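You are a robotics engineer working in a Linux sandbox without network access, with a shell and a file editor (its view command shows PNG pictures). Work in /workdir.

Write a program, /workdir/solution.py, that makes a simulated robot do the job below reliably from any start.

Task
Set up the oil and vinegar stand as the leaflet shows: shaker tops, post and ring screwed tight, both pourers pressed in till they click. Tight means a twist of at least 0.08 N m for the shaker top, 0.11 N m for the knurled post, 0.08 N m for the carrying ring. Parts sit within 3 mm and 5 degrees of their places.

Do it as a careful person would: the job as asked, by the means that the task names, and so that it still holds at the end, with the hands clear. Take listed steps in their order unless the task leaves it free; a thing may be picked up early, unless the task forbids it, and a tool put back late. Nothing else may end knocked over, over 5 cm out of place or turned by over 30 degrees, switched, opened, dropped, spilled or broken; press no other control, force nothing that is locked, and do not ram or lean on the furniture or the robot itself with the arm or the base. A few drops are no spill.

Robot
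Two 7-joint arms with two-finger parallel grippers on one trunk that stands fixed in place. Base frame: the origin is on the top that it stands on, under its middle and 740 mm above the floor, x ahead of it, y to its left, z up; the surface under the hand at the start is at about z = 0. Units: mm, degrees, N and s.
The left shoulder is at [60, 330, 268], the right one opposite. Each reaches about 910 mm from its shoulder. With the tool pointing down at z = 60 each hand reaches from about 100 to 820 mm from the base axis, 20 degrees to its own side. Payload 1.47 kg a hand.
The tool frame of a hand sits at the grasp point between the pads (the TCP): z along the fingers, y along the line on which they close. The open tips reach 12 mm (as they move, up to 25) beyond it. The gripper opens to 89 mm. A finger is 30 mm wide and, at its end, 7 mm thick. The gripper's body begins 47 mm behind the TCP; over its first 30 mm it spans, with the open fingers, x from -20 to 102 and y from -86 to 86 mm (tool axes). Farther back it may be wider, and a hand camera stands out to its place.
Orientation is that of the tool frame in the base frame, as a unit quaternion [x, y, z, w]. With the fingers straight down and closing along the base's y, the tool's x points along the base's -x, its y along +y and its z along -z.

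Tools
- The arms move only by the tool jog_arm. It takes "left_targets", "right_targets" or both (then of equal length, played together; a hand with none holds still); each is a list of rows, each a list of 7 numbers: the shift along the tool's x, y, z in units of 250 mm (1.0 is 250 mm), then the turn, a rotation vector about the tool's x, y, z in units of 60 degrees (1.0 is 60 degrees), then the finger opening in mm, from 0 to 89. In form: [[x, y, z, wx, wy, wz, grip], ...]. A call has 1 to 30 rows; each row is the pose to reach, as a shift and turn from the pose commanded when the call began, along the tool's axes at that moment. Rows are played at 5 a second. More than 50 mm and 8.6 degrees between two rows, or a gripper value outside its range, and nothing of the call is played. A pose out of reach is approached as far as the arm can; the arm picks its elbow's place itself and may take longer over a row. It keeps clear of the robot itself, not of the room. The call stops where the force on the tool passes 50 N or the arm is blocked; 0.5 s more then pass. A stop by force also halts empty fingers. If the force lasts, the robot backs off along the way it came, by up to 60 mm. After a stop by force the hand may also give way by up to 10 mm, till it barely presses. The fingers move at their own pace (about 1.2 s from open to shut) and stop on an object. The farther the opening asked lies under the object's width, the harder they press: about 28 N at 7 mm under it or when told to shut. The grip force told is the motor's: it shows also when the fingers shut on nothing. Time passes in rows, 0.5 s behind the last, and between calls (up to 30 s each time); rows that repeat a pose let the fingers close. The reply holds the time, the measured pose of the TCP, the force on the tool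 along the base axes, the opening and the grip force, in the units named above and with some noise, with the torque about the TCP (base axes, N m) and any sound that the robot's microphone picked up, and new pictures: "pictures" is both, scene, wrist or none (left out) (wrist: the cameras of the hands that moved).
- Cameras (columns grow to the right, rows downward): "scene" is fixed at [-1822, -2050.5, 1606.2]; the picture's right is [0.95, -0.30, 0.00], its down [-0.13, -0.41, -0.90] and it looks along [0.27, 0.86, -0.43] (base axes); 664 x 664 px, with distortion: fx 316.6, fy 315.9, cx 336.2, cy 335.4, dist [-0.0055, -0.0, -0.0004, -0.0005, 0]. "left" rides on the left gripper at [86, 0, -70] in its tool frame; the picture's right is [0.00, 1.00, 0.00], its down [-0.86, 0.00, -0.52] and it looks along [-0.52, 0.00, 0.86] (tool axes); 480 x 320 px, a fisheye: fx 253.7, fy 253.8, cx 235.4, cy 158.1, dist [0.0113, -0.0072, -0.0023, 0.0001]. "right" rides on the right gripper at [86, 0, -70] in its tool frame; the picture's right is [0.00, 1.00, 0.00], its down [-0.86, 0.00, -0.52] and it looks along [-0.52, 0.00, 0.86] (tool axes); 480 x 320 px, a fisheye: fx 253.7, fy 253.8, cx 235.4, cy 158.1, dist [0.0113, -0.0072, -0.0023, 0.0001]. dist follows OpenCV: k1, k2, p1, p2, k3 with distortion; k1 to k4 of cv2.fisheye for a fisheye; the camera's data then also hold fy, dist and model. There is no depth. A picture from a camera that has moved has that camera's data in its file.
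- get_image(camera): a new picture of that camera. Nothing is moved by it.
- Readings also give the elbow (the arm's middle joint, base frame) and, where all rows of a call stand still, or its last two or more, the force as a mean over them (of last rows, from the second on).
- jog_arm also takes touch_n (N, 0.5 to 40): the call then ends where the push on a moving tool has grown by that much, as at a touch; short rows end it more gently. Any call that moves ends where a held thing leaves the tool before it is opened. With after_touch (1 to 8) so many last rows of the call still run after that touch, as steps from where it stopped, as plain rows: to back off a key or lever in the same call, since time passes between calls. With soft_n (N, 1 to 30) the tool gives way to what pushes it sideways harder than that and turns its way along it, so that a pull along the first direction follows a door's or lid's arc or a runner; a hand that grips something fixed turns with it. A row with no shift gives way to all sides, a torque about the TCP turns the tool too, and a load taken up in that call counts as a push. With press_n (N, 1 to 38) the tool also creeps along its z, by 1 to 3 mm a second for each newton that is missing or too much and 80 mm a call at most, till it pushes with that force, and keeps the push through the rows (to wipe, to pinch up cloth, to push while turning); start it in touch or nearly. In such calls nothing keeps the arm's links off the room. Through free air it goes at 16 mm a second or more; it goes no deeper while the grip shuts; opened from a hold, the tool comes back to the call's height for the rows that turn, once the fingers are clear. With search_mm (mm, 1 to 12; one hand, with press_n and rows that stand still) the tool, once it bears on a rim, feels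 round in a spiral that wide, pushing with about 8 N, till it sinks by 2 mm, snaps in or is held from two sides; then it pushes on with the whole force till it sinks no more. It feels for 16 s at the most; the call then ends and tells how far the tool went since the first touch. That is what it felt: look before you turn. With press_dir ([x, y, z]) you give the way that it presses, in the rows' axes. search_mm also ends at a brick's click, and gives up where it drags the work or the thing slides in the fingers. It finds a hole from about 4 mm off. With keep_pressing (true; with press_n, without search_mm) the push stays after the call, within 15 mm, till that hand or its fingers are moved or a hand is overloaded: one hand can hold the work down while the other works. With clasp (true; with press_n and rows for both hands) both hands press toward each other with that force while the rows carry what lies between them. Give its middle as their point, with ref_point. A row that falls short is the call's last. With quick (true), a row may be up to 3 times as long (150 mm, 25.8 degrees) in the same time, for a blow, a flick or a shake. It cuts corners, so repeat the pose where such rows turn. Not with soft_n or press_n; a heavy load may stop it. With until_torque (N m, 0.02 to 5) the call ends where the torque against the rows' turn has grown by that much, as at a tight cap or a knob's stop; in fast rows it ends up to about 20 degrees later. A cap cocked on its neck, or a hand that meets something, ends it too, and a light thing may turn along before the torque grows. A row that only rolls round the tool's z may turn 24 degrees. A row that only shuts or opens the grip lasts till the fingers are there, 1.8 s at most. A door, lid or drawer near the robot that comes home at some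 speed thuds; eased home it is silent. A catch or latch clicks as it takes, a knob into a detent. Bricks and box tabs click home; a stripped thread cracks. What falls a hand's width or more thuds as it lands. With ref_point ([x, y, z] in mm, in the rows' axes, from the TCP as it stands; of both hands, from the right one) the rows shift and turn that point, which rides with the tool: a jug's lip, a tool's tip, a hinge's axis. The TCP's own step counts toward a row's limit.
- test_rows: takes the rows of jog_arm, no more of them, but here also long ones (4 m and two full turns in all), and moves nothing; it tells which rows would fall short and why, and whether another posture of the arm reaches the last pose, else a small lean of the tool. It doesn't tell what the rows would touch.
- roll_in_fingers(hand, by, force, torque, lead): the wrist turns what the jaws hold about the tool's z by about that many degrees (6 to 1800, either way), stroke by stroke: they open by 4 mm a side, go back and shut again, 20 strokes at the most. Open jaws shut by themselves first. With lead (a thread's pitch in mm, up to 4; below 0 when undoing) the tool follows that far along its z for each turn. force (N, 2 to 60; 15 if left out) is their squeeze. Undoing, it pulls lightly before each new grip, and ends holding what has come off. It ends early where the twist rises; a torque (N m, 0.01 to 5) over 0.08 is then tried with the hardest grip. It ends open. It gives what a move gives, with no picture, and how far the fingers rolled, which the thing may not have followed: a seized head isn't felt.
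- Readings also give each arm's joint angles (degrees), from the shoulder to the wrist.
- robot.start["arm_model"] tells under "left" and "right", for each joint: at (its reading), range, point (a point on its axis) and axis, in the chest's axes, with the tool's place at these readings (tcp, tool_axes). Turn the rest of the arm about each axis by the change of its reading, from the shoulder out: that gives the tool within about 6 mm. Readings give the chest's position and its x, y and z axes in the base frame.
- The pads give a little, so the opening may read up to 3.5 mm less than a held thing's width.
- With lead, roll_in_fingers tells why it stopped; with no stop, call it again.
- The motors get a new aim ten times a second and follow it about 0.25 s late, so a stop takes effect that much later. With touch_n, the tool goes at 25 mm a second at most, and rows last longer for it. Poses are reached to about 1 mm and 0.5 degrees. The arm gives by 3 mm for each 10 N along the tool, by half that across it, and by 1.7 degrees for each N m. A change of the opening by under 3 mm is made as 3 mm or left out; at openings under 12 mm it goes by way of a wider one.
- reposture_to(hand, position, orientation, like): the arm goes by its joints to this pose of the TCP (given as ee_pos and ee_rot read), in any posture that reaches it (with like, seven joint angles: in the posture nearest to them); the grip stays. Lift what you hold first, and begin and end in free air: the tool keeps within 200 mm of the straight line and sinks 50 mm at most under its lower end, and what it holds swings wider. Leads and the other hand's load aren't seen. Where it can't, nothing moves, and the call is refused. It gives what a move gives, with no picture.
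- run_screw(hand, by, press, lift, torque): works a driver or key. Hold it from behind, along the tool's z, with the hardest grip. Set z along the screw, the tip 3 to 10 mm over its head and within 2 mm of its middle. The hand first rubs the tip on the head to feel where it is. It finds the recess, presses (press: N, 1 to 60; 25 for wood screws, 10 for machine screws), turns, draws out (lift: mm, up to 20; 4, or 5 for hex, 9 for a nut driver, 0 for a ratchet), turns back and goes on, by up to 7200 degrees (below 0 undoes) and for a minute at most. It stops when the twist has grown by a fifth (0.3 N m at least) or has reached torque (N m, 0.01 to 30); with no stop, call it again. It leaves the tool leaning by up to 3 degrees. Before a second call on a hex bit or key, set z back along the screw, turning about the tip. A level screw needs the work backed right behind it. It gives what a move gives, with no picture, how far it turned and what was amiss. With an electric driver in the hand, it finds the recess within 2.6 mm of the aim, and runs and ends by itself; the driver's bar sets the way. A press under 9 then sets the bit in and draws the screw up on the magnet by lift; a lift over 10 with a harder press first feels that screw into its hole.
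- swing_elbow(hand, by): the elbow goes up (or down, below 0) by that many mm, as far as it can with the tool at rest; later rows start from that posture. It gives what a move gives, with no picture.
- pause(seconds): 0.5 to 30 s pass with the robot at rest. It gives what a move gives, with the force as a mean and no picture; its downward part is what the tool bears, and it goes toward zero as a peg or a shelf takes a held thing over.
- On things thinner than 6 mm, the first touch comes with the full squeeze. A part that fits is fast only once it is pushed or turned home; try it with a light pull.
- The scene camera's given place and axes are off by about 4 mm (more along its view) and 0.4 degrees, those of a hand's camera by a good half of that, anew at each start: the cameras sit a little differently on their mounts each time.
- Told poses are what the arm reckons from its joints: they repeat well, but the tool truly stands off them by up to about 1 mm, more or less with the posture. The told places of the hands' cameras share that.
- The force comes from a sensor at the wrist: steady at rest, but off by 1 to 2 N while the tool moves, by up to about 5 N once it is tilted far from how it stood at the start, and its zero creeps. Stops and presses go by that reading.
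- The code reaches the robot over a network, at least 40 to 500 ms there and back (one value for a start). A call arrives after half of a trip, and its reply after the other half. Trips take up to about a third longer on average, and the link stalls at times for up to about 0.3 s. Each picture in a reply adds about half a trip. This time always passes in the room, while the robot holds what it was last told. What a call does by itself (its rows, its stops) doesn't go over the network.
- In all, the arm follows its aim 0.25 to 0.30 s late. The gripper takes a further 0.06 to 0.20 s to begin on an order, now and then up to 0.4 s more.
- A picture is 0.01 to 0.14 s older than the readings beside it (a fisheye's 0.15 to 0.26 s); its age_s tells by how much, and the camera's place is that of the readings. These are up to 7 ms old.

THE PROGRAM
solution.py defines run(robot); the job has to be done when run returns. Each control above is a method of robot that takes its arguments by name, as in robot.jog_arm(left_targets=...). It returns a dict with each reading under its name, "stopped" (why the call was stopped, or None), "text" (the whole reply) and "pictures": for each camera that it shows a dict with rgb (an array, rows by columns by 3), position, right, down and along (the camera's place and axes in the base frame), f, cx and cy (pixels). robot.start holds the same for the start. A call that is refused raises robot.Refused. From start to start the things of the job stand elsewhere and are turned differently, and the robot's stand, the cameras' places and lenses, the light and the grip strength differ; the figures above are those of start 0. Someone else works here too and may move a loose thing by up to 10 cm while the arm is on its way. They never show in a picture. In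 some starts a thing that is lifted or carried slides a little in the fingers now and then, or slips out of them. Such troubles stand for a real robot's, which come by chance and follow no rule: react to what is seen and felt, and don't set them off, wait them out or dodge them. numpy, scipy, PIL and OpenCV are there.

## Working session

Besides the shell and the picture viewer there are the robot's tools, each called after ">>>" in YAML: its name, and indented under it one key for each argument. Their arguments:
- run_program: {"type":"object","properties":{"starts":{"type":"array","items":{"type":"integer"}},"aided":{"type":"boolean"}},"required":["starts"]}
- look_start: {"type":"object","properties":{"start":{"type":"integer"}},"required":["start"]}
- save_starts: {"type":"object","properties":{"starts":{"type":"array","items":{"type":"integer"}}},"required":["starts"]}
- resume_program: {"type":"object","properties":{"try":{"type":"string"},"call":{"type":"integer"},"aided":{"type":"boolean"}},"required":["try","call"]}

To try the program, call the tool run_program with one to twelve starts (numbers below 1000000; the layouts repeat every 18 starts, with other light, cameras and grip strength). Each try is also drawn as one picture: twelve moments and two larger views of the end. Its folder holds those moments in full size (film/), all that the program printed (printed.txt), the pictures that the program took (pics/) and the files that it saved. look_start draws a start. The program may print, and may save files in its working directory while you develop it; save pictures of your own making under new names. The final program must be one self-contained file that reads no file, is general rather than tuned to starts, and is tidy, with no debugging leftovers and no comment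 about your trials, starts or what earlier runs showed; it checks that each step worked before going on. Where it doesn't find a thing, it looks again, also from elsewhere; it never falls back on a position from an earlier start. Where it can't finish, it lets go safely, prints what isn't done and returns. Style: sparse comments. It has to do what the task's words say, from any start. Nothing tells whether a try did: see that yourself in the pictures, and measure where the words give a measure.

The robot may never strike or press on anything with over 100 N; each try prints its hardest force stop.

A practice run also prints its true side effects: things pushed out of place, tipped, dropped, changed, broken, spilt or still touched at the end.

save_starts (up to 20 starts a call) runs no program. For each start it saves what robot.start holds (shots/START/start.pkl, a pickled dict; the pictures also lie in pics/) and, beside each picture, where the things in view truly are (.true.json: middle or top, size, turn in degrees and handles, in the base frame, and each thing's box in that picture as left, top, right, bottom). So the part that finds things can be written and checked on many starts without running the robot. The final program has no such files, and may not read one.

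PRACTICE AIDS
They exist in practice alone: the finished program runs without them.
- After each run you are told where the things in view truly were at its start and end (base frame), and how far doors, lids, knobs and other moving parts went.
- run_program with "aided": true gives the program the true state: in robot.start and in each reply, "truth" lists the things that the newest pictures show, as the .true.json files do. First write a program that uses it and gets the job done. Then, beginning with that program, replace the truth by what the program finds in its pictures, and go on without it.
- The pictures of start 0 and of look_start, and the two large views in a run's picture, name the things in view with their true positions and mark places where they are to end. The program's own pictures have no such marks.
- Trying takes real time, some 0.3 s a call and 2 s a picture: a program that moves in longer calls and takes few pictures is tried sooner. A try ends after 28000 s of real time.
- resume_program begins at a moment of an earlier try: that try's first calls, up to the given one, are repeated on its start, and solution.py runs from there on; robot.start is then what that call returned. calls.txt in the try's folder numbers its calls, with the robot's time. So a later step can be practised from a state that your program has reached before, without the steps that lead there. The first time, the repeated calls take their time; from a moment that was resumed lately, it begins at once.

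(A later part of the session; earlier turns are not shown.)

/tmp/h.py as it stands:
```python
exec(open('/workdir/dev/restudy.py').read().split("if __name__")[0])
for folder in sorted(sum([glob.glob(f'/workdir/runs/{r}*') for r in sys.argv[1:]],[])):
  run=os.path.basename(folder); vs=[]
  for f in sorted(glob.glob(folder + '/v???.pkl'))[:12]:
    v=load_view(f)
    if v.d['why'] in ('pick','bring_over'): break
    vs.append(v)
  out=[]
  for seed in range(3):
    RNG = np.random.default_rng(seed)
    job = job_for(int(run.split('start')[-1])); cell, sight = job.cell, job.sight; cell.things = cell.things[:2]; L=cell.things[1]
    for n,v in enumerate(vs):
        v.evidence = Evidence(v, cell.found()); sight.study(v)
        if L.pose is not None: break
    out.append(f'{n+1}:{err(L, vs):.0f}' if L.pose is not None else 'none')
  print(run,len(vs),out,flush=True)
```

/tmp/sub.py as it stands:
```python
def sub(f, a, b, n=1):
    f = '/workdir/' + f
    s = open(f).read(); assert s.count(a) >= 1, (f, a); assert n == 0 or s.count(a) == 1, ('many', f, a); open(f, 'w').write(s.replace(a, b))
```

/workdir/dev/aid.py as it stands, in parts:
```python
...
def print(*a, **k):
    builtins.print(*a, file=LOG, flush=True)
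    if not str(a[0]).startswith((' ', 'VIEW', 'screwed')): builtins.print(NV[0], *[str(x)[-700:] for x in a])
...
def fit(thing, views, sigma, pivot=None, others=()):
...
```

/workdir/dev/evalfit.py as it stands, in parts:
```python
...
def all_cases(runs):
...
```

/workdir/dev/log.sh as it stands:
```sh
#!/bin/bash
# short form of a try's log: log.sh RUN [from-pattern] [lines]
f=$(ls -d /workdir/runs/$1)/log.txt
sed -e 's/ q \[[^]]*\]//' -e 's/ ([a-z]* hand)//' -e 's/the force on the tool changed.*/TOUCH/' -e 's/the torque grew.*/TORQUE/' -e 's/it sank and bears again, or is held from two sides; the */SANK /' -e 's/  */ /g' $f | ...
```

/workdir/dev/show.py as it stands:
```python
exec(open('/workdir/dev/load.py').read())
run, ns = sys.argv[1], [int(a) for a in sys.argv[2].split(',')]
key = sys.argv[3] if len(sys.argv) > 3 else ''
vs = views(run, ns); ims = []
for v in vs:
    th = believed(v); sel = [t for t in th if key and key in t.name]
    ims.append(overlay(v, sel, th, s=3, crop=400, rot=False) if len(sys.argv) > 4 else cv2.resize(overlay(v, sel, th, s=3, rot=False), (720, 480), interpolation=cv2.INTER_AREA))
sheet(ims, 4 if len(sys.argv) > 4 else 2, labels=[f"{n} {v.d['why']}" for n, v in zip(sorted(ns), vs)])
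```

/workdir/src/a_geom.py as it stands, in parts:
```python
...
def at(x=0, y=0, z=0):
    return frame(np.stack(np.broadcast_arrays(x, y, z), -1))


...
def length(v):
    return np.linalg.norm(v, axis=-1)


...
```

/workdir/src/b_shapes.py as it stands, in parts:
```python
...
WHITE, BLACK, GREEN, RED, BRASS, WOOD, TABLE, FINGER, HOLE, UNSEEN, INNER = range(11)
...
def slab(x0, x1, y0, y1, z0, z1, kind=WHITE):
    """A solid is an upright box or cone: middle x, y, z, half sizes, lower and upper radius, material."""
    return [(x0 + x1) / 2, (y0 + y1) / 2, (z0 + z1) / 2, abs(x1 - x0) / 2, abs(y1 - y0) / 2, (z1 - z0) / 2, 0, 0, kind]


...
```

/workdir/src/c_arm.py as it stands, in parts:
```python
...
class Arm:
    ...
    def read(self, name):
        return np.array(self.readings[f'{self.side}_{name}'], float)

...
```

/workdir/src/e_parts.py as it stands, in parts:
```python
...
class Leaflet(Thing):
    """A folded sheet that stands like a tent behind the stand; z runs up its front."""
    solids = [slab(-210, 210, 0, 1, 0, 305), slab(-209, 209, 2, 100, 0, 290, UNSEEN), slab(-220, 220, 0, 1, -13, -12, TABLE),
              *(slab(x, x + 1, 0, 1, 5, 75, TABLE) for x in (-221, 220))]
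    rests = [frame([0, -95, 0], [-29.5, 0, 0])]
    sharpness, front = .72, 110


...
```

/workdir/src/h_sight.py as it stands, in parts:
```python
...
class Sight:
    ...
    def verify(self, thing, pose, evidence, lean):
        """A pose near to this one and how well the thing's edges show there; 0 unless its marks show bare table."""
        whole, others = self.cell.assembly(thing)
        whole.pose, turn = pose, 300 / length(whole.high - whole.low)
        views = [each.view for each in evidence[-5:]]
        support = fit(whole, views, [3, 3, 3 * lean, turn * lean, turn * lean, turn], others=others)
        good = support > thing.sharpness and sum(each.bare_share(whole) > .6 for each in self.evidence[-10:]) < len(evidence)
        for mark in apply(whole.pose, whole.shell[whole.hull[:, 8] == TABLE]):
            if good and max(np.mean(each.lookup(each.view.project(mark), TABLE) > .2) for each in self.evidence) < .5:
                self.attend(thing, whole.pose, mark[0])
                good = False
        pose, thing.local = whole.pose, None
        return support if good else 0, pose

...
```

View /tmp/m.png

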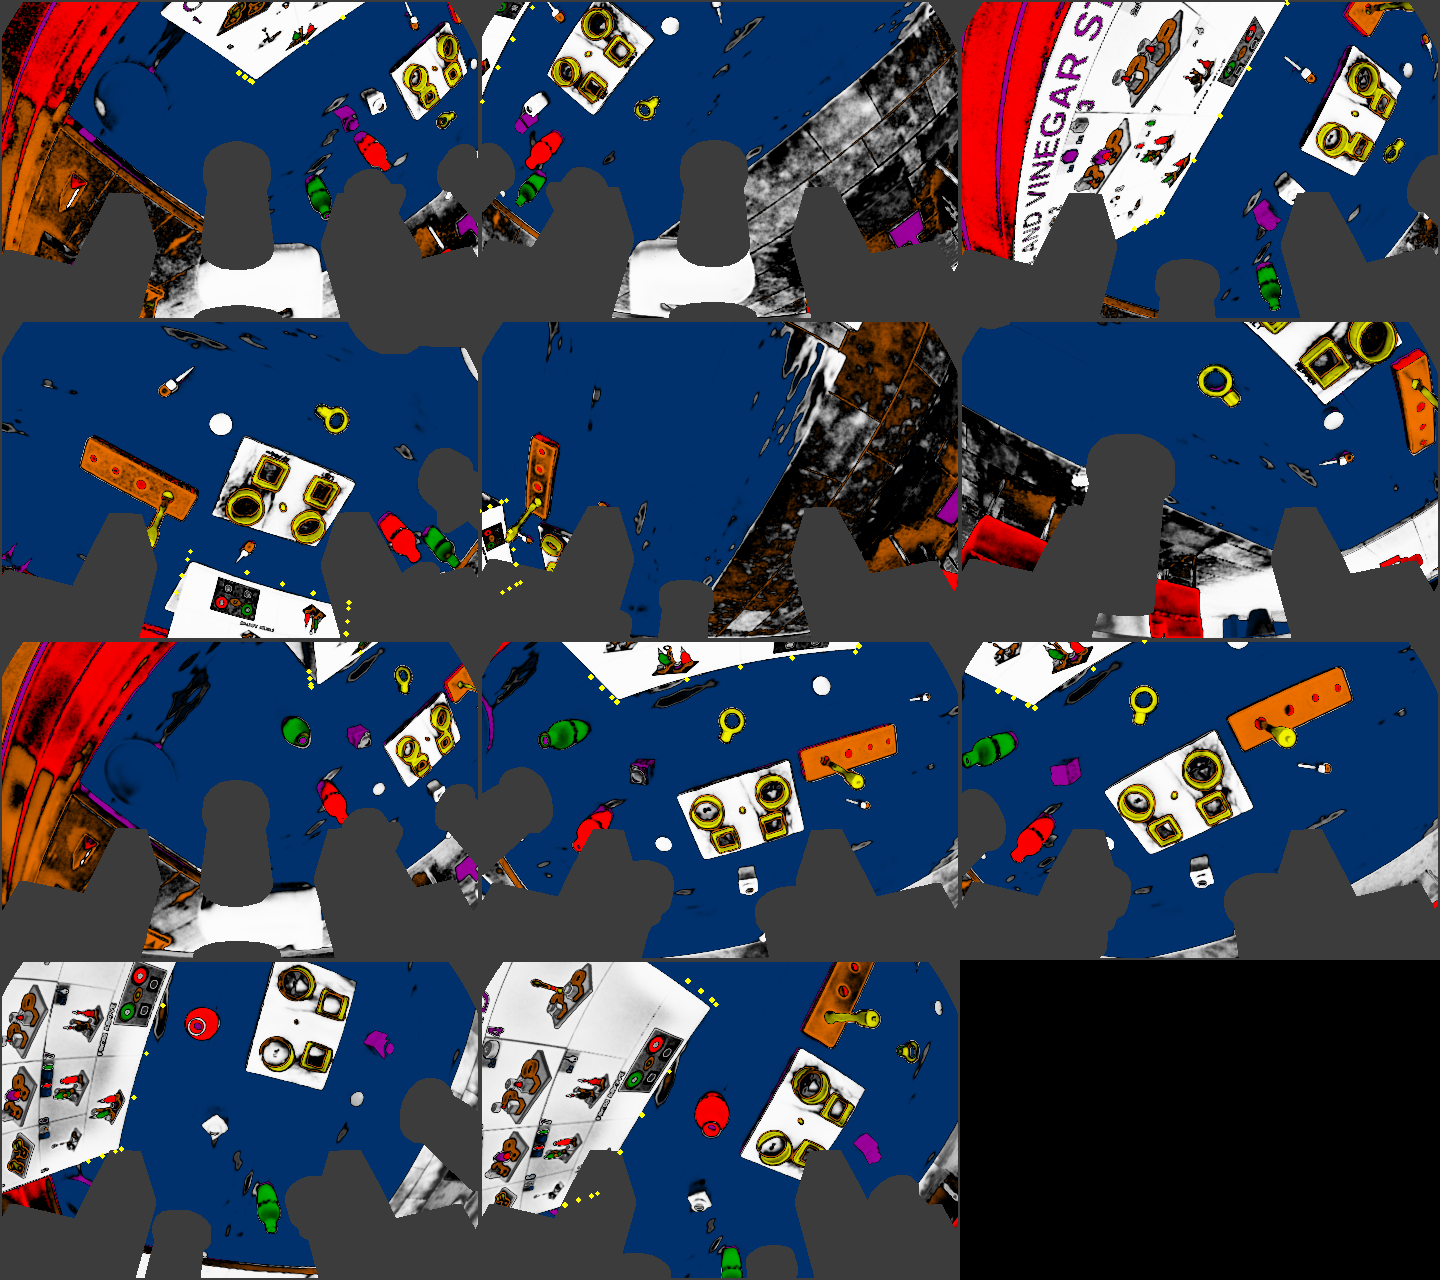

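```bash
cd /workdir; export OMP_NUM_THREADS=1; cat > /tmp/e.py <<'E'
exec(open('/tmp/sub.py').read())
sub('src/e_parts.py', "slab(x, x + 1, 0, 1, 5, 75, TABLE)", "slab(x, x + 1, 0, 1, 5, 45, TABLE)")
sub('src/h_sight.py', "for each in self.evidence) < .5:", "for each in self.evidence) < .4:")
E
python /tmp/e.py; python /tmp/h.py 032_start1 032_start4 032_start9; dev/build.sh aid
```

```text
032_start1 12 ['4:1', '4:1', '4:1']
032_start10 6 ['5:2', 'none', '6:2']
032_start11 9 ['8:3', '8:3', '9:3']
032_start12 6 ['4:2', '4:1', '4:1']
032_start13 10 ['7:3', '7:3', '7:3']
032_start4 12 ['none', 'none', 'none']
032_start9 12 ['5:1', '5:2', '5:1']
1710 solution.py
```

>>> run_program:
  starts: [1,4,9,11,12,13]
  aided: true

```text
start 1: the program ran to its end; ended at 782 s after 423 calls; force stops 0; side effects: none; picture: runs/033_start1/film.png
truly, at the start (base frame, mm): salt shaker middle [241.0, 56.0, 29.0], turned -151.0 degrees; pepper shaker middle [199.0, 108.0, 29.0], turned -60.0 degrees; oil bottle middle [27.0, 148.0, 58.0], turned -20.0 degrees; vinegar bottle middle [143.0, 48.0, 58.0], turned -103.0 degrees; shaker top middle [366.0, -253.0, 9.0], turned -34.0 degrees; shaker top middle [669.0, -63.0, 9.0], turned 92.0 degrees; knurled post middle [495.0, -181.0, 75.0], turned -54.0 degrees; carrying ring middle [208.0, -196.0, 7.0], turned -142.0 degrees; pourer middle [430.0, -17.0, 11.0], turned -145.0 degrees; pourer middle [395.0, -336.0, 11.0], turned 12.0 degrees; leaflet middle [474.0, 191.0, 133.0], turned -51.0 degrees; fittings block middle [530.0, -229.0, 10.0], turned -54.0 degrees; marble plinth middle [322.0, -102.0, 20.0], turned -45.0 degrees
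truly, at the end (base frame, mm): salt shaker middle [265.0, -96.0, 49.0], turned -134.0 degrees; pepper shaker middle [328.0, -160.0, 49.0], turned -46.0 degrees; oil bottle middle [303.0, -40.0, 78.0], turned 128.0 degrees; vinegar bottle middle [385.0, -122.0, 78.0], turned 4.0 degrees; shaker top middle [265.0, -96.0, 77.0], turned 139.0 degrees; shaker top middle [328.0, -160.0, 77.0], turned -116.0 degrees; knurled post middle [330.0, -94.0, 90.0], turned -56.0 degrees; carrying ring middle [330.0, -94.0, 179.0], turned -48.0 degrees; pourer middle [303.0, -40.0, 151.0], turned -2.0 degrees; pourer middle [385.0, -122.0, 151.0], turned -20.0 degrees; leaflet middle [474.0, 191.0, 133.0], turned -51.0 degrees
38 stopped in row 7 (left hand): the held thing left the tool; the commanded pose is now the measured one
38 lose vinegar bottle in back_off [142.9  48.   82.9] truth [143.0, 48.0, 58.0] -103.0 0 err [-0.1  0.  24.9]
40 refound vinegar bottle 2 [0.79, 0.76, 0.74, 0.71] [142.8  50.9  58. ] 0.0 truth [142.0, 51.0, 58.0] -104.0 0 err [ 0.8 -0.1  0. ]
54 The stand is set up.
54 cpu 41.766589384999996

start 4: the program ran to its end; ended at 581 s after 367 calls; force stops 0; side effects: none; picture: runs/033_start4/film.png
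truly, at the start (base frame, mm): salt shaker middle [126.0, -180.0, 29.0], turned -56.0 degrees; pepper shaker middle [248.0, 88.0, 29.0], turned 19.0 degrees; oil bottle middle [264.0, 231.0, 58.0], turned -8.0 degrees; vinegar bottle middle [118.0, 135.0, 58.0], turned -6.0 degrees; shaker top middle [123.0, 3.0, 9.0], turned 1.0 degrees; shaker top middle [512.0, -113.0, 9.0], turned 52.0 degrees; knurled post middle [403.0, -184.0, 75.0], turned -45.0 degrees; carrying ring middle [378.0, -11.0, 7.0], turned 94.0 degrees; pourer middle [368.0, -299.0, 11.0], turned -77.0 degrees; pourer middle [624.0, -311.0, 11.0], turned -46.0 degrees; leaflet middle [550.0, 81.0, 133.0], turned -50.0 degrees; fittings block middle [446.0, -226.0, 10.0], turned -45.0 degrees; marble plinth middle [251.0, -102.0, 20.0], turned -45.0 degrees
truly, at the end (base frame, mm): salt shaker middle [194.0, -96.0, 49.0], turned -46.0 degrees; pepper shaker middle [258.0, -159.0, 49.0], turned -44.0 degrees; oil bottle middle [231.0, -39.0, 78.0], turned -67.0 degrees; vinegar bottle middle [314.0, -121.0, 78.0], turned -3.0 degrees; shaker top middle [258.0, -159.0, 77.0], turned -164.0 degrees; shaker top middle [194.0, -96.0, 77.0], turned -122.0 degrees; knurled post middle [260.0, -93.0, 90.0], turned -74.0 degrees; carrying ring middle [260.0, -93.0, 179.0], turned -60.0 degrees; pourer middle [231.0, -39.0, 151.0], turned 17.0 degrees; pourer middle [314.0, -121.0, 151.0], turned -44.0 degrees; leaflet middle [550.0, 81.0, 133.0], turned -50.0 degrees
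47 The stand is set up.
47 cpu 34.555843837

start 9: the program ran to its end; ended at 819 s after 388 calls; force stops 0; side effects: none; picture: runs/033_start9/film.png
truly, at the start (base frame, mm): salt shaker middle [285.0, 72.0, 29.0], turned -176.0 degrees; pepper shaker middle [263.0, -248.0, 29.0], turned -161.0 degrees; oil bottle middle [78.0, 80.0, 58.0], turned -126.0 degrees; vinegar bottle middle [439.0, -7.0, 58.0], turned 26.0 degrees; shaker top middle [185.0, -172.0, 9.0], turned -144.0 degrees; shaker top middle [481.0, -475.0, 9.0], turned 1.0 degrees; knurled post middle [509.0, -219.0, 75.0], turned -45.0 degrees; carrying ring middle [413.0, -378.0, 7.0], turned -17.0 degrees; pourer middle [673.0, -133.0, 11.0], turned -68.0 degrees; pourer middle [575.0, -449.0, 11.0], turned -42.0 degrees; leaflet middle [532.0, 175.0, 133.0], turned -55.0 degrees; marble plinth middle [357.0, -138.0, 20.0], turned -45.0 degrees; fittings block middle [552.0, -262.0, 10.0], turned -45.0 degrees
truly, at the end (base frame, mm): salt shaker middle [300.0, -131.0, 49.0], turned 133.0 degrees; pepper shaker middle [364.0, -195.0, 49.0], turned -135.0 degrees; oil bottle middle [338.0, -75.0, 78.0], turned -66.0 degrees; vinegar bottle middle [420.0, -157.0, 78.0], turned 9.0 degrees; shaker top middle [364.0, -195.0, 77.0], turned 35.0 degrees; shaker top middle [300.0, -131.0, 77.0], turned -141.0 degrees; knurled post middle [366.0, -129.0, 90.0], turned -44.0 degrees; carrying ring middle [366.0, -129.0, 179.0], turned -47.0 degrees; pourer middle [420.0, -157.0, 151.0], turned -47.0 degrees; leaflet middle [532.0, 175.0, 133.0], turned -55.0 degrees
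50 The stand is set up.
50 cpu 36.429124135

start 11: the program ran to its end; ended at 740 s after 465 calls; force stops 0; side effects: none; picture: runs/033_start11/film.png
truly, at the start (base frame, mm): salt shaker middle [127.0, 136.0, 29.0], turned 157.0 degrees; pepper shaker middle [72.0, 63.0, 29.0], turned -20.0 degrees; oil bottle middle [79.0, -131.0, 58.0], turned 11.0 degrees; vinegar bottle middle [159.0, 243.0, 58.0], turned 97.0 degrees; shaker top middle [523.0, -286.0, 9.0], turned 39.0 degrees; shaker top middle [282.0, -245.0, 9.0], turned -124.0 degrees; knurled post middle [403.0, -113.0, 75.0], turned -45.0 degrees; carrying ring middle [182.0, -162.0, 7.0], turned 18.0 degrees; pourer middle [393.0, -319.0, 11.0], turned -139.0 degrees; pourer middle [317.0, 66.0, 11.0], turned -91.0 degrees; leaflet middle [541.0, 104.0, 133.0], turned -43.0 degrees; fittings block middle [446.0, -155.0, 10.0], turned -45.0 degrees; marble plinth middle [251.0, -32.0, 20.0], turned -45.0 degrees
truly, at the end (base frame, mm): salt shaker middle [193.0, -27.0, 49.0], turned 135.0 degrees; pepper shaker middle [258.0, -89.0, 49.0], turned -45.0 degrees; oil bottle middle [230.0, 29.0, 78.0], turned 51.0 degrees; vinegar bottle middle [314.0, -51.0, 78.0], turned 107.0 degrees; shaker top middle [258.0, -89.0, 77.0], turned -119.0 degrees; shaker top middle [193.0, -27.0, 77.0], turned 80.0 degrees; knurled post middle [259.0, -23.0, 90.0], turned 76.0 degrees; carrying ring middle [259.0, -23.0, 179.0], turned -45.0 degrees; pourer middle [314.0, -51.0, 151.0], turned -7.0 degrees; pourer middle [230.0, 29.0, 151.0], turned -148.0 degrees
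11 stopped (left hand): the held thing left the tool; the commanded pose is now the measured one
11 lose shaker top in back_off [ 281.6 -244.5   33.2] truth [282.0, -245.0, 9.0] -124.0 0 err [-0.4  0.5 24.2]
13 refound shaker top 2 [0.87, 0.87, 0.78, 0.77] [ 278.5 -242.8    8.3] 0.0 truth [278.0, -243.0, 9.0] -134.0 0 err [ 0.5  0.2 -0.7]
25 dabs knurled post 4
25 the knurled post does not go in
26 dabs knurled post 5
27 lose knurled post in check_seated [260.2 -23.7  93.4] truth [256.0, -37.0, 90.0] 19.0 0 err [ 4.2 13.3  3.4]
27 the knurled post is not where it was
30 refound knurled post 3 [0.71] [256.5 -37.3  89.9] 1.0 truth [256.0, -37.0, 90.0] 19.0 0 err [ 0.5 -0.3 -0.1]
57 The stand is set up.
57 cpu 44.461266630000004

start 12: the program ran to its end; ended at 849 s after 428 calls; force stops 0; side effects: none; picture: runs/033_start12/film.png
truly, at the start (base frame, mm): salt shaker middle [267.0, -314.0, 29.0], turned -101.0 degrees; pepper shaker middle [196.0, 253.0, 29.0], turned 16.0 degrees; oil bottle middle [166.0, -34.0, 58.0], turned -40.0 degrees; vinegar bottle middle [207.0, 113.0, 58.0], turned -10.0 degrees; shaker top middle [696.0, -230.0, 9.0], turned -12.0 degrees; shaker top middle [348.0, -350.0, 9.0], turned -36.0 degrees; knurled post middle [478.0, -174.0, 75.0], turned -47.0 degrees; carrying ring middle [446.0, -424.0, 7.0], turned 39.0 degrees; pourer middle [428.0, -241.0, 11.0], turned -156.0 degrees; pourer middle [514.0, -83.0, 11.0], turned 105.0 degrees; leaflet middle [524.0, 125.0, 133.0], turned -47.0 degrees; marble plinth middle [322.0, -102.0, 20.0], turned -45.0 degrees; fittings block middle [519.0, -218.0, 10.0], turned -47.0 degrees
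truly, at the end (base frame, mm): salt shaker middle [264.0, -96.0, 49.0], turned -133.0 degrees; pepper shaker middle [329.0, -160.0, 49.0], turned 44.0 degrees; oil bottle middle [302.0, -40.0, 78.0], turned -55.0 degrees; vinegar bottle middle [384.0, -122.0, 78.0], turned -5.0 degrees; shaker top middle [329.0, -160.0, 77.0], turned -152.0 degrees; shaker top middle [264.0, -96.0, 77.0], turned 84.0 degrees; knurled post middle [330.0, -94.0, 90.0], turned -49.0 degrees; carrying ring middle [330.0, -94.0, 179.0], turned 137.0 degrees; pourer middle [384.0, -122.0, 151.0], turned -26.0 degrees; pourer middle [302.0, -40.0, 151.0], turned 87.0 degrees; leaflet middle [524.0, 125.0, 133.0], turned -47.0 degrees
9 no free way for the right arm
28 stopped (right hand): the held thing left the tool; the commanded pose is now the measured one
28 lose carrying ring in back_off [ 458.4 -380.8  106.1] truth [446.0, -424.0, 7.0] 39.0 98 err [12.4 43.2 99.1]
30 refound carrying ring 2 [0.8, 0.8, 0.0, 0.0] [ 482.6 -410.5    6.7] 98.0 truth [482.0, -412.0, 7.0] 69.0 98 err [ 0.6  1.5 -0.3]
39 stopped in row 7 (left hand): the held thing left the tool; the commanded pose is now the measured one
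39 lose vinegar bottle in back_off [206.6 112.5  82.8] truth [207.0, 113.0, 58.0] -10.0 0 err [-0.4 -0.5 24.8]
41 refound vinegar bottle 2 [0.76, 0.75, 0.74, 0.72] [218.4  99.9  58. ] 0.0 truth [217.0, 100.0, 58.0] -1.0 0 err [ 1.4 -0.1  0. ]
55 The stand is set up.
55 cpu 44.657040237

start 13: the program ran to its end; ended at 760 s after 450 calls; force stops 0; side effects: none; picture: runs/033_start13/film.png
truly, at the start (base frame, mm): salt shaker middle [71.0, -115.0, 29.0], turned -7.0 degrees; pepper shaker middle [142.0, 210.0, 29.0], turned 162.0 degrees; oil bottle middle [262.0, 123.0, 58.0], turned 99.0 degrees; shaker top middle [250.0, -260.0, 9.0], turned 142.0 degrees; shaker top middle [442.0, -91.0, 9.0], turned 167.0 degrees; knurled post middle [368.0, -148.0, 75.0], turned -45.0 degrees; carrying ring middle [305.0, 17.0, 7.0], turned -70.0 degrees; pourer middle [497.0, -317.0, 11.0], turned -149.0 degrees; pourer middle [526.0, -223.0, 11.0], turned -51.0 degrees; leaflet middle [459.0, 169.0, 133.0], turned -48.0 degrees; water glass middle [859.0, -159.0, 45.0], turned -20.0 degrees; fittings block middle [410.0, -191.0, 10.0], turned -45.0 degrees; marble plinth middle [216.0, -67.0, 20.0], turned -45.0 degrees; ouzo bottle middle [1064.0, -364.0, 90.0], turned -95.0 degrees
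truly, at the end (base frame, mm): salt shaker middle [158.0, -61.0, 49.0], turned 44.0 degrees; pepper shaker middle [222.0, -124.0, 49.0], turned -136.0 degrees; oil bottle middle [197.0, -5.0, 78.0], turned -110.0 degrees; vinegar bottle middle [278.0, -86.0, 78.0], turned 160.0 degrees; shaker top middle [222.0, -124.0, 77.0], turned -57.0 degrees; shaker top middle [158.0, -61.0, 77.0], turned -72.0 degrees; knurled post middle [224.0, -59.0, 90.0], turned -69.0 degrees; carrying ring middle [224.0, -59.0, 179.0], turned -60.0 degrees; pourer middle [278.0, -86.0, 151.0], turned -4.0 degrees; pourer middle [197.0, -5.0, 151.0], turned -146.0 degrees; leaflet middle [459.0, 169.0, 133.0], turned -48.0 degrees
2 BAD FIND block [0.6, 0.0, 0.0, 0.0] [ 458.  -235.3   10. ] truth [410.0, -191.0, 10.0] -45.0 0 err [ 48.  -44.3   0. ]
6 lose salt shaker in pick [  70.9 -114.2   28.9] truth [71.0, -115.0, 29.0] -7.0 0 err [-0.1  0.8 -0.1]
6 the salt shaker is not where it was
8 refound salt shaker 2 [0.8, 0.8, 0.79, 0.79] [  70.9 -114.3   28.9] 0.0 truth [71.0, -115.0, 29.0] -7.0 0 err [-0.1  0.7 -0.1]
37 reposture_to was refused: it found no way there; nothing moved
46 lose pourer in pick [ 496.  -318.8   11. ] truth [497.0, -317.0, 11.0] -149.0 90 err [-1.  -1.8  0. ]
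46 the pourer is not where it was
48 refound pourer 2 [0.8] [ 497.7 -321.    11. ] 90.0 truth [499.0, -319.0, 11.0] -31.0 90 err [-1.3 -2.   0. ]
56 The stand is set up.
56 cpu 44.011696444
```

```bash
cd /workdir; dev/log.sh 033_start11 "VIEW 24" 95
```

```text
VIEW 24 pick right cpu 18
 fit block 0.65 moved [0.9 0.6 0. ] [ 0. 0. -0.2] truth [446.0, -155.0, 10.0] -45.0 0 err [-0.3 -0.6 0. ]
 fit knurled post 0.86 moved [-0.1 0.4 0. ] [0. 0. 0.] truth [403.0, -113.0, 75.0] -45.0 0 err [-0.3 -0.2 -0.2]
 259 r jog1 [ 403. -113.4 184.1] w 44.5 F [0. 0.3 0.6] Tz -0.02 
 261 r jog9 {'touch_n': 7} [ 402.7 -112.9 138.9] w 44.5 F [0.1 0.3 0.5] Tz -0.01 
 262 r jog1 [ 402.8 -112.9 139. ] w 19.9 F [0.1 0.2 0.6] Tz -0.01 
 265 r jog7 [ 402.6 -112.8 165.3] w 19.9 F [-0.1 -0.2 0.7] Tz -0.02 
 267 r rep [333.6 -80. 253. ] w 19.9 F [-0.3 -0.2 -1.5] Tz 0.00 
 268 r rep [259.9 -24.7 190. ] w 19.9 F [ 0.2 0.3 -1.7] Tz -0.01 
VIEW 25 bring_over right cpu 18
 fit knurled post 0.54 moved [0.5 0.5 1.2] [ 0.3 -0.3 0. ] truth [257.0, -28.0, 114.0] -20.0 6 err [ 3.4 3.5 13. ]
 fit knurled post 0.52 moved [0.7 0.7 1. ] [ 0.6 -0.4 -0. ] truth [257.0, -28.0, 114.0] -20.0 6 err [ 3.4 3.4 12.8]
 fit plinth 0.76 moved [ 0.6 -0.3 -0.3] [0. 0. 0.3] truth [251.0, -32.0, 20.0] -45.0 0 err [ 0.6 -0.9 22.2]
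 271 r jog2 [260.6 -24.3 176.7] w 19.9 F [-0.4 0.1 -1.1] Tz -0.01 
 272 r jog2 {'touch_n': 7} [260.5 -24.2 170.6] w 19.9 F [-0.1 0.7 -1.7] Tz -0.01 row 2: TOUCH
 dab knurled post h 12.9 fit 14.2
 274 r jog2 [260.7 -24.2 181. ] w 19.9 F [-0.1 0.4 -1.4] Tz -0.01 
 274 r jog1 [261.4 -23.6 175.9] w 19.9 F [ 0.1 -0.2 -1.5] Tz -0.01 
 276 r jog2 {'touch_n': 7} [261.9 -20.4 170.6] w 19.6 F [ 0.2 0.3 -2. ] Tz -0.01 row 2: TOUCH
 dab knurled post h 12.9 fit 14.2
 277 r jog2 [261.9 -20.4 181.9] w 19.6 F [ 0. -0.3 -1.5] Tz -0.01 
 278 r jog1 [259.4 -25.4 177.5] w 19.6 F [-0.2 0.3 -1.1] Tz -0.01 
 279 r jog2 {'touch_n': 7} [259.3 -25.2 177.7] w 19.6 F [ 0.2 0.2 -1.6] Tz -0.01 row 2: TOUCH
 dab knurled post h 20.0 fit 21.3
 280 r jog2 [259.1 -24.9 188.2] w 19.6 F [ 0. 0.5 -1.7] Tz -0.02 
 281 r jog2 [260.1 -24.1 177.3] w 19.6 F [-0.3 -0.5 2.8] Tz -0.01 
 282 r jog2 {'touch_n': 7} [260.6 -23.6 177.4] w 19.6 F [-0.6 0.1 -0.4] Tz 0.00 row 2: TOUCH
 dab knurled post h 19.7 fit 21.0
dabs knurled post 4
the knurled post does not go in
 286 r jog1 [260.2 -24.8 202. ] w 19.6 F [ 0.1 0.4 -1.3] Tz -0.01 
 288 r rep [260.7 -24.1 189.7] w 19.6 F [ 0.1 0.4 -1.4] Tz -0.02 
VIEW 26 bring_over right cpu 18
 fit knurled post 0.5 moved [ 0.6 -3.2 -1.5] [-1.6 -0.1 0. ] truth [258.0, -33.0, 114.0] 16.0 0 err [ 2.5 6.9 10.8]
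 fit knurled post 0.54 moved [ 0.6 -4.9 -5.5] [-2.4 -0.1 0. ] truth [258.0, -33.0, 114.0] 16.0 0 err [2.5 6.2 6.8]
 fit plinth 0.76 moved [-0. 0.4 -0.4] [0. 0. 0.9] truth [251.0, -32.0, 20.0] -44.0 0 err [ 0.6 -0.5 22.1]
 291 r jog2 [259.8 -24.8 177.9] w 19.6 F [-0.1 0.4 -1.7] Tz -0.01 
 292 r jog2 {'touch_n': 7} [260.4 -23.8 177.4] w 19.6 F [-0.2 0.4 -1.6] Tz -0.01 row 2: TOUCH
 dab knurled post h 19.8 fit 19.5
 293 r jog2 [259.6 -24.5 188. ] w 19.6 F [ 0. 0.5 -1.4] Tz -0.03 
 294 r jog2 [259.1 -23.6 177.5] w 19.6 F [-0.2 0.4 -1.7] Tz -0.01 
 295 r jog2 {'touch_n': 7} [258.9 -23.1 177.6] w 19.6 F [-0.5 0.5 -1.4] Tz -0.01 row 2: TOUCH
 dab knurled post h 20.0 fit 19.7
 297 r jog2 [259.8 -23.6 188.2] w 19.6 F [ 0.1 0.2 -1.5] Tz -0.02 
 298 r jog2 [259.3 -26.3 177.4] w 19.6 F [ 0.1 0.5 -0.6] Tz -0.01 
 299 r jog2 {'touch_n': 7} [259.5 -25.4 177.6] w 19.6 F [-0.1 -0.1 -1.2] Tz -0.01 row 2: TOUCH
 dab knurled post h 20.0 fit 19.7
 300 r jog2 [259.9 -26. 188.1] w 19.6 F [-0.1 0. -1.6] Tz -0.02 
 301 r jog2 [257.8 -24.1 177.7] w 19.6 F [-0.5 0. 0. ] Tz -0.01 
 302 r jog2 {'touch_n': 7} [257.9 -23.7 178.1] w 19.6 F [ 0. 0.1 -1.6] Tz -0.02 row 2: TOUCH
 dab knurled post h 20.5 fit 20.2
 304 r jog2 [257.8 -24.8 188.4] w 19.6 F [-0.1 -0.1 -1.7] Tz -0.02 
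 304 r jog2 [260.7 -25.5 177.2] w 19.6 F [ 0.1 0.1 -1.6] Tz -0.02 
 306 r jog2 {'touch_n': 7} [260.7 -25. 169.9] w 19.6 F [ 0.1 -0.3 -1.5] Tz -0.02 
 307 r jog14 {'touch_n': 5} [261.1 -24.9 165.8] w 19.6 F [ 0.1 0.1 -1.3] Tz -0.01 row 6: TOUCH
 dab knurled post h 8.2 fit 7.9
dabs knurled post 5
 309 r jog5 [261.8 -23.8 165.6] w 19.6 F [-0.9 -0.1 6.5] Tz -0.02 
 311 r jog1 [261.8 -23.8 165.7] w 30.0 F [0. 0.2 0.3] Tz -0.02 
 312 r jog3 [261. -26.3 221.2] w 30.0 F [-0.1 -0.1 0.4] Tz -0.02 
VIEW 27 check_seated right cpu 19
 fit plinth 0.69 moved [ 0.2 0.2 -0.3] [ 0. 0. -0.2] truth [251.0, -32.0, 20.0] -44.0 0 err [ 0.8 -0.3 61.4]
 fit knurled post 0.29 moved [ 0.3 -0.2 0.5] [-0.1 1.8 -0. ] truth [256.0, -37.0, 90.0] 19.0 0 err [ 6.7 13.2 3.9]
lose knurled post in check_seated [260.2 -23.7 93.4] truth [256.0, -37.0, 90.0] 19.0 0 err [ 4.2 13.3 3.4]
the knurled post is not where it was
 320 r jog1 [261. -26.3 220.9] w 88.3 F [-0.2 0. 0.4] Tz -0.02 
 321 r rep [241.6 5.5 252.6] w 88.7 F [0.1 0.2 0.5] Tz -0.01 
 cal 0.65 [ 2.2 -1.6 -5.2]
VIEW 28 search right cpu 20
 325 r rep [416.9 -47. 195.4] w 88.3 F [-0.1 0.1 0.4] Tz -0.02 
VIEW 29 search right cpu 20
 330 r rep [237.9 5.5 252. ] w 88.3 F [0. 0. 0.7] Tz -0.02 
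VIEW 30 search right cpu 21
refound knurled post 3 [0.71] [256.5 -37.3 89.9] 1.0 truth [256.0, -37.0, 90.0] 19.0 0 err [ 0.5 -0.3 -0.1]
 333 r jog1 [237.8 5.5 252. ] w 46.4 F [0. 0. 0.7] Tz -0.02 
 335 r rep [255.1 -37.4 214.2] w 46.4 F [0.2 0.1 0.4] Tz -0.01 
VIEW 31 pick right cpu 22
 fit plinth 0.79 moved [-0.9 -0.5 0. ] [0. 0. 0.1] truth [251.0, -32.0, 20.0] -44.0 0 err [-0.1 -0.8 22.2]
 fit knurled post 0.85 moved [-0.7 -0.1 0. ] [ 0. 0. -0.] truth [256.0, -37.0, 90.0] 19.0 0 err [-0.2 -0.4 -0.1]
 338 r jog1 [254.2 -37.4 199.4] w 46.4 F [ 0. -0.1 0.2] Tz -0.02 
 340 r jog9 {'touch_n': 7} [254.2 -37.2 154.1] w 46.4 F [ 0.1 -0.1 0.5] Tz -0.01 
 342 r jog1 [254.1 -37.3 153.9] w 19.9 F [ 0. -0.1 0.7] Tz -0.01 
 344 r jog7 [254.5 -37.6 179.8] w 19.9 F [-0.1 0.2 -1.5] Tz -0.02 
 345 r rep [260.8 -32.5 217.3] w 19.9 F [-0.4 0. -1.5] Tz -0.02 
 347 r rep [258.8 -23.9 190.6] w 19.9 F [-0.2 0.1 -1.5] Tz -0.01 
VIEW 32 bring_over right cpu 23
 fit knurled post 0.69 moved [ 0.8 -0.2 -0.6] [-0.1 -0.2 -0. ] truth [259.0, -24.0, 126.0] 79.0 1 err [ 0.4 0. -0.8]
 fit plinth 0.75 moved [ 0.8 0.7 -0.4] [0. 0. 0.1] truth [251.0, -32.0, 20.0] -44.0 0 err [ 0.7 -0.1 22.1]
 349 r jog2 [259.6 -23.1 177.8] w 19.9 F [ 0. 0.2 -1.2] Tz -0.01 
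 350 r jog2 {'touch_n': 7} [259.4 -23.5 170.8] w 19.9 F [ 0.3 -0.1 -1.4] Tz -0.01 
 353 r jog14 {'touch_n': 5} [258.2 -23.9 157.7] w 19.9 F [-2.5 -1.3 -0.5] Tz -0.03 row 11: TOUCH
 dab knurled post h 0.1 fit -0.5
 354 r jog1 [259.8 -23. 158.7] w 30.0 F [-0.1 0.3 0.3] Tz -0.01 
 356 r jog3 [259.7 -23.3 218.5] w 30.0 F [0.3 0.4 0.3] Tz -0.02 
VIEW 33 check_seated right cpu 23
```

```bash
cd /workdir; grep -h " dab " runs/033*/log.txt | sort | awk '{k=$2" "$3; if($3=="h"){k=$2; h=$4; f=$6} else {h=$5; f=$7}; a[k]=a[k]" "h"/"f} END{for(k in a) print k, a[k]}'; dev/log.sh 033_start13 "VIEW 6" 12;  dev/log.sh 033_start13 "VIEW 46" 8
```

```text
pepper shaker  0.3/-0.8 0.4/0.4 0.4/1.1 0.5/0.7 0.7/-0.0 2.6/2.2
salt shaker  0.2/0.3 0.4/1.0 0.6/0.6 0.6/1.0 0.9/0.6 3.1/0.5
shaker top  -3.5/1.4 0.4/1.4 0.6/0.7 0.6/1.5 0.8/1.8 0.9/0.8 0.9/1.2 1.1/1.6 1.2/0.8 1.4/1.4 1.6/1.9 2.0/1.3
oil bottle  -0.1/-0.1 0.0/-0.2 0.1/0.5 0.3/0.1 0.3/0.8 0.4/-0.0
vinegar bottle  -0.3/-0.2 0.1/0.2 0.1/0.4 0.3/-0.3 0.6/0.1 0.6/0.4
carrying ring  -0.2/0.0 -0.2/0.1 -0.6/-0.5 -0.8/-0.3 0.0/0.6 0.7/0.4
knurled post  -0.0/-0.0 -0.0/0.2 0.1/-0.5 0.3/0.5 0.4/-0.2 1.2/0.8 12.9/14.2 12.9/14.2 19.7/21.0 19.8/19.5 20.0/19.7 20.0/19.7 20.0/21.3 20.5/20.2 8.2/7.9
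pourer  -0.3/-0.5 -0.4/-0.9 -0.6/-0.9 -0.7/-0.7 -0.8/-1.0 -1.0/-0.8 -1.2/-1.2 -1.3/-1.3 -1.4/-1.4 -1.4/-1.6 -1.5/-1.2 -1.8/-2.3 0.7/0.3
VIEW 6 pick left cpu 8
 fit plinth 0.95 moved [0.2 0.1 0. ] [ 0. 0. -0.1] truth [216.0, -67.0, 20.0] -45.0 0 err [0.3 0.5 0.1]
 fit salt shaker 0.55 moved [ 0.4 -1.4 0. ] [ 0. 0. -10.] truth [71.0, -115.0, 29.0] -7.0 0 err [-0.1 0.8 -0.1]
 fit salt shaker 0.56 moved [ 0.5 -1.4 0. ] [0. 0. 9.7] truth [71.0, -115.0, 29.0] -7.0 0 err [ 0. 0.7 -0.1]
 52 l jog3 [ 70.6 -114.7 97.1] w 59.8 F [0.1 0.2 0.1] Tz 0.00 
 55 l jog9 {'touch_n': 7} [ 70.6 -114.7 52.6] w 59.8 F [ 0.1 0.2 -0.2] Tz 0.00 
 57 l jog1 [ 70.7 -114.6 52.7] w 47.3 F [0.2 0.5 0. ] Tz 0.01 
lose salt shaker in pick [ 70.9 -114.2 28.9] truth [71.0, -115.0, 29.0] -7.0 0 err [-0.1 0.8 -0.1]
the salt shaker is not where it was
 60 l jog1 [ 70.7 -114.6 52.7] w 59.2 F [ 0. 0.2 -0.3] Tz 0.01 
 61 l jog2 [ 70.4 -113.4 93.3] w 59.2 F [ 0.1 0.2 -0.3] Tz 0.00 
 64 l jog1 [ 71.3 -114.5 92.8] w 88.7 F [ 0. 0.1 -0.4] Tz -0.01 
VIEW 46 pick right cpu 36
 fit block 0.53 moved [-0.3 -1.7 0. ] [0. 0. 0.2] truth [410.0, -191.0, 10.0] -45.0 0 err [ 34. -35.1 0. ]
 fit block 0.5 moved [ 5.1 -7.2 0. ] [0. 0. 0.1] truth [410.0, -191.0, 10.0] -45.0 0 err [ 39.4 -40.6 0. ]
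 fit pourer 0.79 moved [-0.1 -1.4 0. ] [ 0. 0. -0.6] truth [497.0, -317.0, 11.0] -149.0 90 err [-1. -1.8 0. ]
 639 r jog1 [ 493.2 -329.1 68.1] w 88.1 F [ 0.4 -0.6 -0.3] Tz 0.01 
 642 r jog9 {'touch_n': 7} [ 493.3 -328.2 23.4] w 88.1 F [ 0.4 -0.5 0. ] Tz 0.00 
 644 r jog1 [ 493.9 -328.3 25.2] w 23.5 F [-0.8 -0.3 4.5] Tz 0.00 
lose pourer in pick [ 496. -318.8 11. ] truth [497.0, -317.0, 11.0] -149.0 90 err [-1. -1.8 0. ]
```

```bash
cd /workdir; export OMP_NUM_THREADS=1; python dev/show.py 033_start11 25,26,32 post c
```

```text
(no output)
```

View /tmp/m.png

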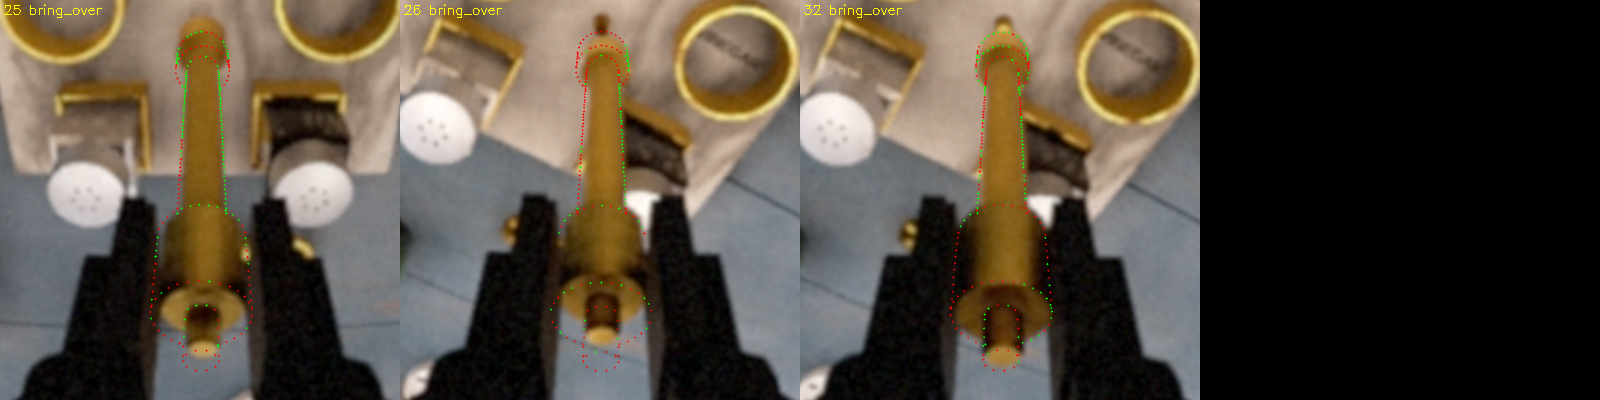

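```bash
cd /workdir; export OMP_NUM_THREADS=1; cat > /tmp/h.py <<'E'
exec(open('/workdir/dev/evalfit.py').read().split("if __name__")[0])
for d, f, v, th, oth, t in all_cases(sys.argv[1:]):
    if not f['held']: continue
    R=v.d['tcp'][:3,:3].T; p0=th.pose; o=[]; e0=R@(th.middle-t['centre'])
    for s,w in ((0,1),(0,3),(6,1),(12,1),(18,1)):
        th.pose=at(z=-s)@p0
        u=fit(th,[v],np.array([1.6-abs(f['pivot'][2,2]), .3, 2, .3, 3, .5])*w,f['pivot'],oth)
        o.append(f'{u:.2f}/{length(th.middle-t["centre"]):4.1f}')
    print(d[-8:],f['view'],th.name[-8:].ljust(8),np.round(e0,0),t['tilt'],' '.join(o))
E
python /tmp/h.py 033 | sort -k3,3 -s | awk '{print}' | head -90
```

```text
3_start1 16 aker top [-1.  1.  0.] 0 0.58/ 1.4 0.63/ 1.6 0.56/ 1.7 0.50/14.6 0.49/16.0
3_start1 21 aker top [ 0. -0.  0.] 0 0.77/ 0.8 0.77/ 1.0 0.72/ 1.3 0.59/13.5 0.56/14.9
_start11 15 aker top [-0. -0.  0.] 0 0.64/ 0.5 0.77/ 1.0 0.66/ 1.1 0.48/15.3 0.53/16.8
_start11 20 aker top [0. 0. 5.] 0 0.71/ 0.3 0.75/ 0.1 0.44/15.4 0.37/16.0 0.40/18.2
_start12 14 aker top [1. 0. 0.] 0 0.78/ 0.9 0.81/ 1.2 0.74/ 2.1 0.43/15.4 0.43/18.7
_start12 19 aker top [-0. -0. -0.] 0 0.57/ 0.4 0.57/ 1.2 0.60/ 0.5 0.36/14.0 0.39/15.8
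_start13 16 aker top [-0.  0.  0.] 0 0.66/ 0.7 0.70/ 0.8 0.65/ 1.0 0.57/14.8 0.51/16.3
_start13 21 aker top [-0. -0. -1.] 0 0.77/ 0.3 0.84/ 1.1 0.79/ 0.3 0.59/ 4.0 0.37/15.6
3_start4 12 aker top [-0.  0.  0.] 0 0.59/ 0.4 0.60/ 0.5 0.54/ 1.0 0.47/14.3 0.47/15.9
3_start4 17 aker top [-2. -0.  1.] 0 0.48/ 1.7 0.63/ 0.6 0.61/ 0.6 0.39/16.8 0.30/15.7
3_start9 15 aker top [-0.  0. -0.] 0 0.69/ 0.4 0.72/ 1.1 0.56/ 0.7 0.44/14.7 0.48/16.1
3_start9 20 aker top [-0. -0.  0.] 0 0.67/ 0.3 0.67/ 0.6 0.65/ 0.7 0.46/14.6 0.35/16.0
3_start1 31 ing ring [-1. -0.  1.] 0 0.84/ 0.9 0.83/ 0.8 0.70/ 3.2 0.38/11.0 0.27/17.7
_start11 37 ing ring [-0.  1.  1.] 0 0.77/ 1.0 0.79/ 1.6 0.55/ 3.4 0.44/13.2 0.39/17.4
_start12 32 ing ring [-0. -0.  1.] 0 0.83/ 0.9 0.84/ 1.3 0.81/ 2.7 0.20/12.2 0.21/17.0
_start13 31 ing ring [-2.  0.  0.] 0 0.81/ 1.3 0.84/ 1.5 0.67/ 4.9 0.34/11.5 0.22/20.9
3_start4 27 ing ring [-1.  0.  1.] 0 0.83/ 1.9 0.80/ 2.3 0.68/ 4.1 0.24/12.6 0.25/19.0
3_start9 30 ing ring [-1.  1.  1.] 0 0.83/ 1.2 0.84/ 1.1 0.73/ 3.1 0.27/14.4 0.32/17.3
3_start1 36 l bottle [-0. -0. -0.] 0 0.65/ 0.3 0.69/ 0.4 0.71/ 2.3 0.52/ 8.6 0.55/16.6
_start11 42 l bottle [ 1.  0. -0.] 1 0.68/ 1.0 0.67/ 0.9 0.65/ 1.4 0.45/ 9.9 0.45/18.9
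_start12 37 l bottle [ 0.  0. -1.] 0 0.72/ 0.6 0.74/ 0.7 0.74/ 0.5 0.51/18.9 0.47/19.4
_start13 36 l bottle [ 1.  0. -0.] 0 0.74/ 0.9 0.71/ 0.9 0.70/ 1.4 0.48/ 9.3 0.52/21.0
3_start4 32 l bottle [0. 0. 0.] 0 0.72/ 0.5 0.69/ 0.6 0.66/ 2.6 0.48/ 8.4 0.54/21.3
3_start9 35 l bottle [-0. -0.  0.] 0 0.74/ 0.8 0.70/ 0.8 0.74/ 0.4 0.54/10.7 0.43/20.4
3_start1 26 led post [-0. -1. -0.] 0 0.75/ 0.3 0.74/ 0.5 0.72/ 0.8 0.64/10.2 0.62/21.7
_start11 25 led post [  5.  -0. -12.] 6 0.54/13.9 0.55/13.8 0.64/ 9.6 0.68/ 6.1 0.70/10.0
_start11 26 led post [  8.  -0. -12.] 0 0.48/13.1 0.52/13.1 0.54/ 9.0 0.47/ 6.1 0.37/ 9.6
_start11 32 led post [ 0. -0.  0.] 1 0.68/ 0.9 0.69/ 1.0 0.68/ 1.8 0.55/15.2 0.55/22.2
_start12 24 led post [-1. -0. -0.] 0 0.77/ 0.8 0.75/ 0.8 0.75/ 1.0 0.61/13.9 0.61/20.7
_start13 26 led post [-1.  0.  0.] 0 0.72/ 0.9 0.73/ 0.9 0.72/ 1.8 0.55/11.2 0.49/22.2
3_start4 22 led post [-1.  1.  1.] 1 0.73/ 1.2 0.72/ 1.3 0.61/ 5.9 0.53/11.6 0.47/22.1
3_start9 25 led post [-1.  1. -0.] 0 0.79/ 0.9 0.79/ 1.0 0.76/ 5.0 0.64/11.7 0.45/20.9
3_start1 45 pourer   [-1.  0. -1.] 0 0.68/ 1.3 0.71/ 1.2 0.72/ 5.4 0.51/12.4 0.29/21.8
3_start1 50 pourer   [-2.  0.  1.] 0 0.74/ 2.9 0.72/ 3.2 0.52/ 7.5 0.64/13.2 0.50/19.9
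_start11 48 pourer   [-2.  0.  0.] 0 0.64/ 2.2 0.65/ 2.2 0.58/ 7.8 0.61/13.9 0.37/21.6
_start11 53 pourer   [-1.  0.  0.] 0 0.74/ 1.4 0.79/ 1.4 0.60/ 6.1 0.46/12.9 0.38/19.4
_start12 46 pourer   [-1.  0. -1.] 0 0.77/ 1.7 0.73/ 2.2 0.66/ 5.5 0.61/11.3 0.36/21.1
_start12 51 pourer   [-0.  0.  0.] 0 0.74/ 0.9 0.80/ 1.4 0.60/ 5.6 0.42/12.3 0.30/19.9
_start13 42 pourer   [-1. -0. -0.] 1 0.69/ 1.0 0.69/ 0.9 0.62/ 6.9 0.66/13.0 0.34/20.8
_start13 50 pourer   [-2.  0. -0.] 90 0.78/ 1.9 0.82/ 2.3 0.75/ 1.5 0.44/ 6.0 0.24/17.1
_start13 52 pourer   [-1. -0. -0.] 0 0.74/ 1.9 0.78/ 2.6 0.56/ 6.2 0.37/13.0 0.37/22.4
3_start4 38 pourer   [-1. -1. -0.] 1 0.62/ 1.3 0.65/ 1.7 0.55/ 7.1 0.47/13.2 0.43/20.0
3_start4 43 pourer   [-2.  0. -1.] 0 0.74/ 1.6 0.76/ 1.5 0.73/ 6.3 0.46/13.1 0.38/20.9
3_start9 41 pourer   [-2. -1. -0.] 0 0.72/ 2.0 0.69/ 2.4 0.63/ 6.9 0.36/13.9 0.34/21.6
3_start9 46 pourer   [-2.  0. -1.] 0 0.68/ 1.8 0.74/ 2.2 0.70/ 6.3 0.61/13.3 0.51/20.1
3_start1 13 r shaker [ 1.  1. -0.] 0 0.81/ 1.5 0.79/ 1.2 0.80/ 1.1 0.48/14.6 0.49/17.4
3_start1 42 r bottle [-0.  0.  0.] 0 0.74/ 0.8 0.75/ 1.0 0.74/ 1.0 0.64/10.5 0.55/20.4
_start11 9 r shaker [-0. -1. -0.] 0 0.64/ 0.9 0.72/ 1.4 0.71/ 1.1 0.59/14.7 0.60/15.4
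_start11 45 r bottle [-2.  0.  1.] 0 0.74/ 1.1 0.76/ 0.6 0.70/ 0.4 0.56/13.5 0.54/20.8
_start12 11 r shaker [ 1.  0. -1.] 0 0.71/ 0.7 0.71/ 0.8 0.63/ 2.1 0.59/13.7 0.48/18.8
_start12 43 r bottle [0. 0. 0.] 0 0.74/ 0.4 0.73/ 0.5 0.79/ 0.7 0.60/16.0 0.54/20.1
_start13 13 r shaker [-1.  0.  0.] 0 0.73/ 1.6 0.72/ 1.6 0.57/ 1.3 0.37/13.8 0.28/18.9
_start13 39 r bottle [ 1. -0.  0.] 0 0.71/ 0.8 0.73/ 1.0 0.66/ 1.3 0.42/ 8.4 0.44/18.2
3_start4 9 r shaker [-1. -0.  0.] 1 0.74/ 1.2 0.77/ 1.6 0.81/ 1.8 0.46/18.2 0.47/19.3
3_start4 35 r bottle [-1.  1. -0.] 0 0.72/ 1.4 0.70/ 1.5 0.70/ 1.0 0.49/10.4 0.47/17.4
3_start9 12 r shaker [-0. -1. -0.] 0 0.77/ 0.8 0.83/ 1.9 0.85/ 1.4 0.56/14.2 0.51/15.2
3_start9 38 r bottle [ 1. -0.  0.] 1 0.74/ 0.8 0.75/ 1.1 0.69/ 1.0 0.51/ 9.8 0.47/20.1
3_start1 10 t shaker [-0.  1. -2.] 0 0.88/ 1.0 0.87/ 0.9 0.89/ 1.2 0.40/ 7.1 0.44/15.1
_start11 6 t shaker [-1.  0.  0.] 0 0.80/ 0.9 0.81/ 0.9 0.80/ 1.2 0.40/ 6.8 0.35/16.4
_start12 8 t shaker [ 0.  0. -0.] 0 0.74/ 0.5 0.80/ 0.6 0.78/ 0.9 0.40/ 8.0 0.39/15.5
_start13 10 t shaker [ 1. -0. -0.] 0 0.80/ 0.7 0.83/ 0.3 0.84/ 0.3 0.32/11.1 0.42/15.1
3_start4 6 t shaker [-0.  0. -1.] 0 0.83/ 1.2 0.86/ 1.2 0.76/ 1.4 0.48/ 9.9 0.29/20.9
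3_start9 9 t shaker [ 0.  0. -1.] 0 0.72/ 1.3 0.79/ 1.1 0.78/ 1.0 0.39/ 8.6 0.40/13.4
```

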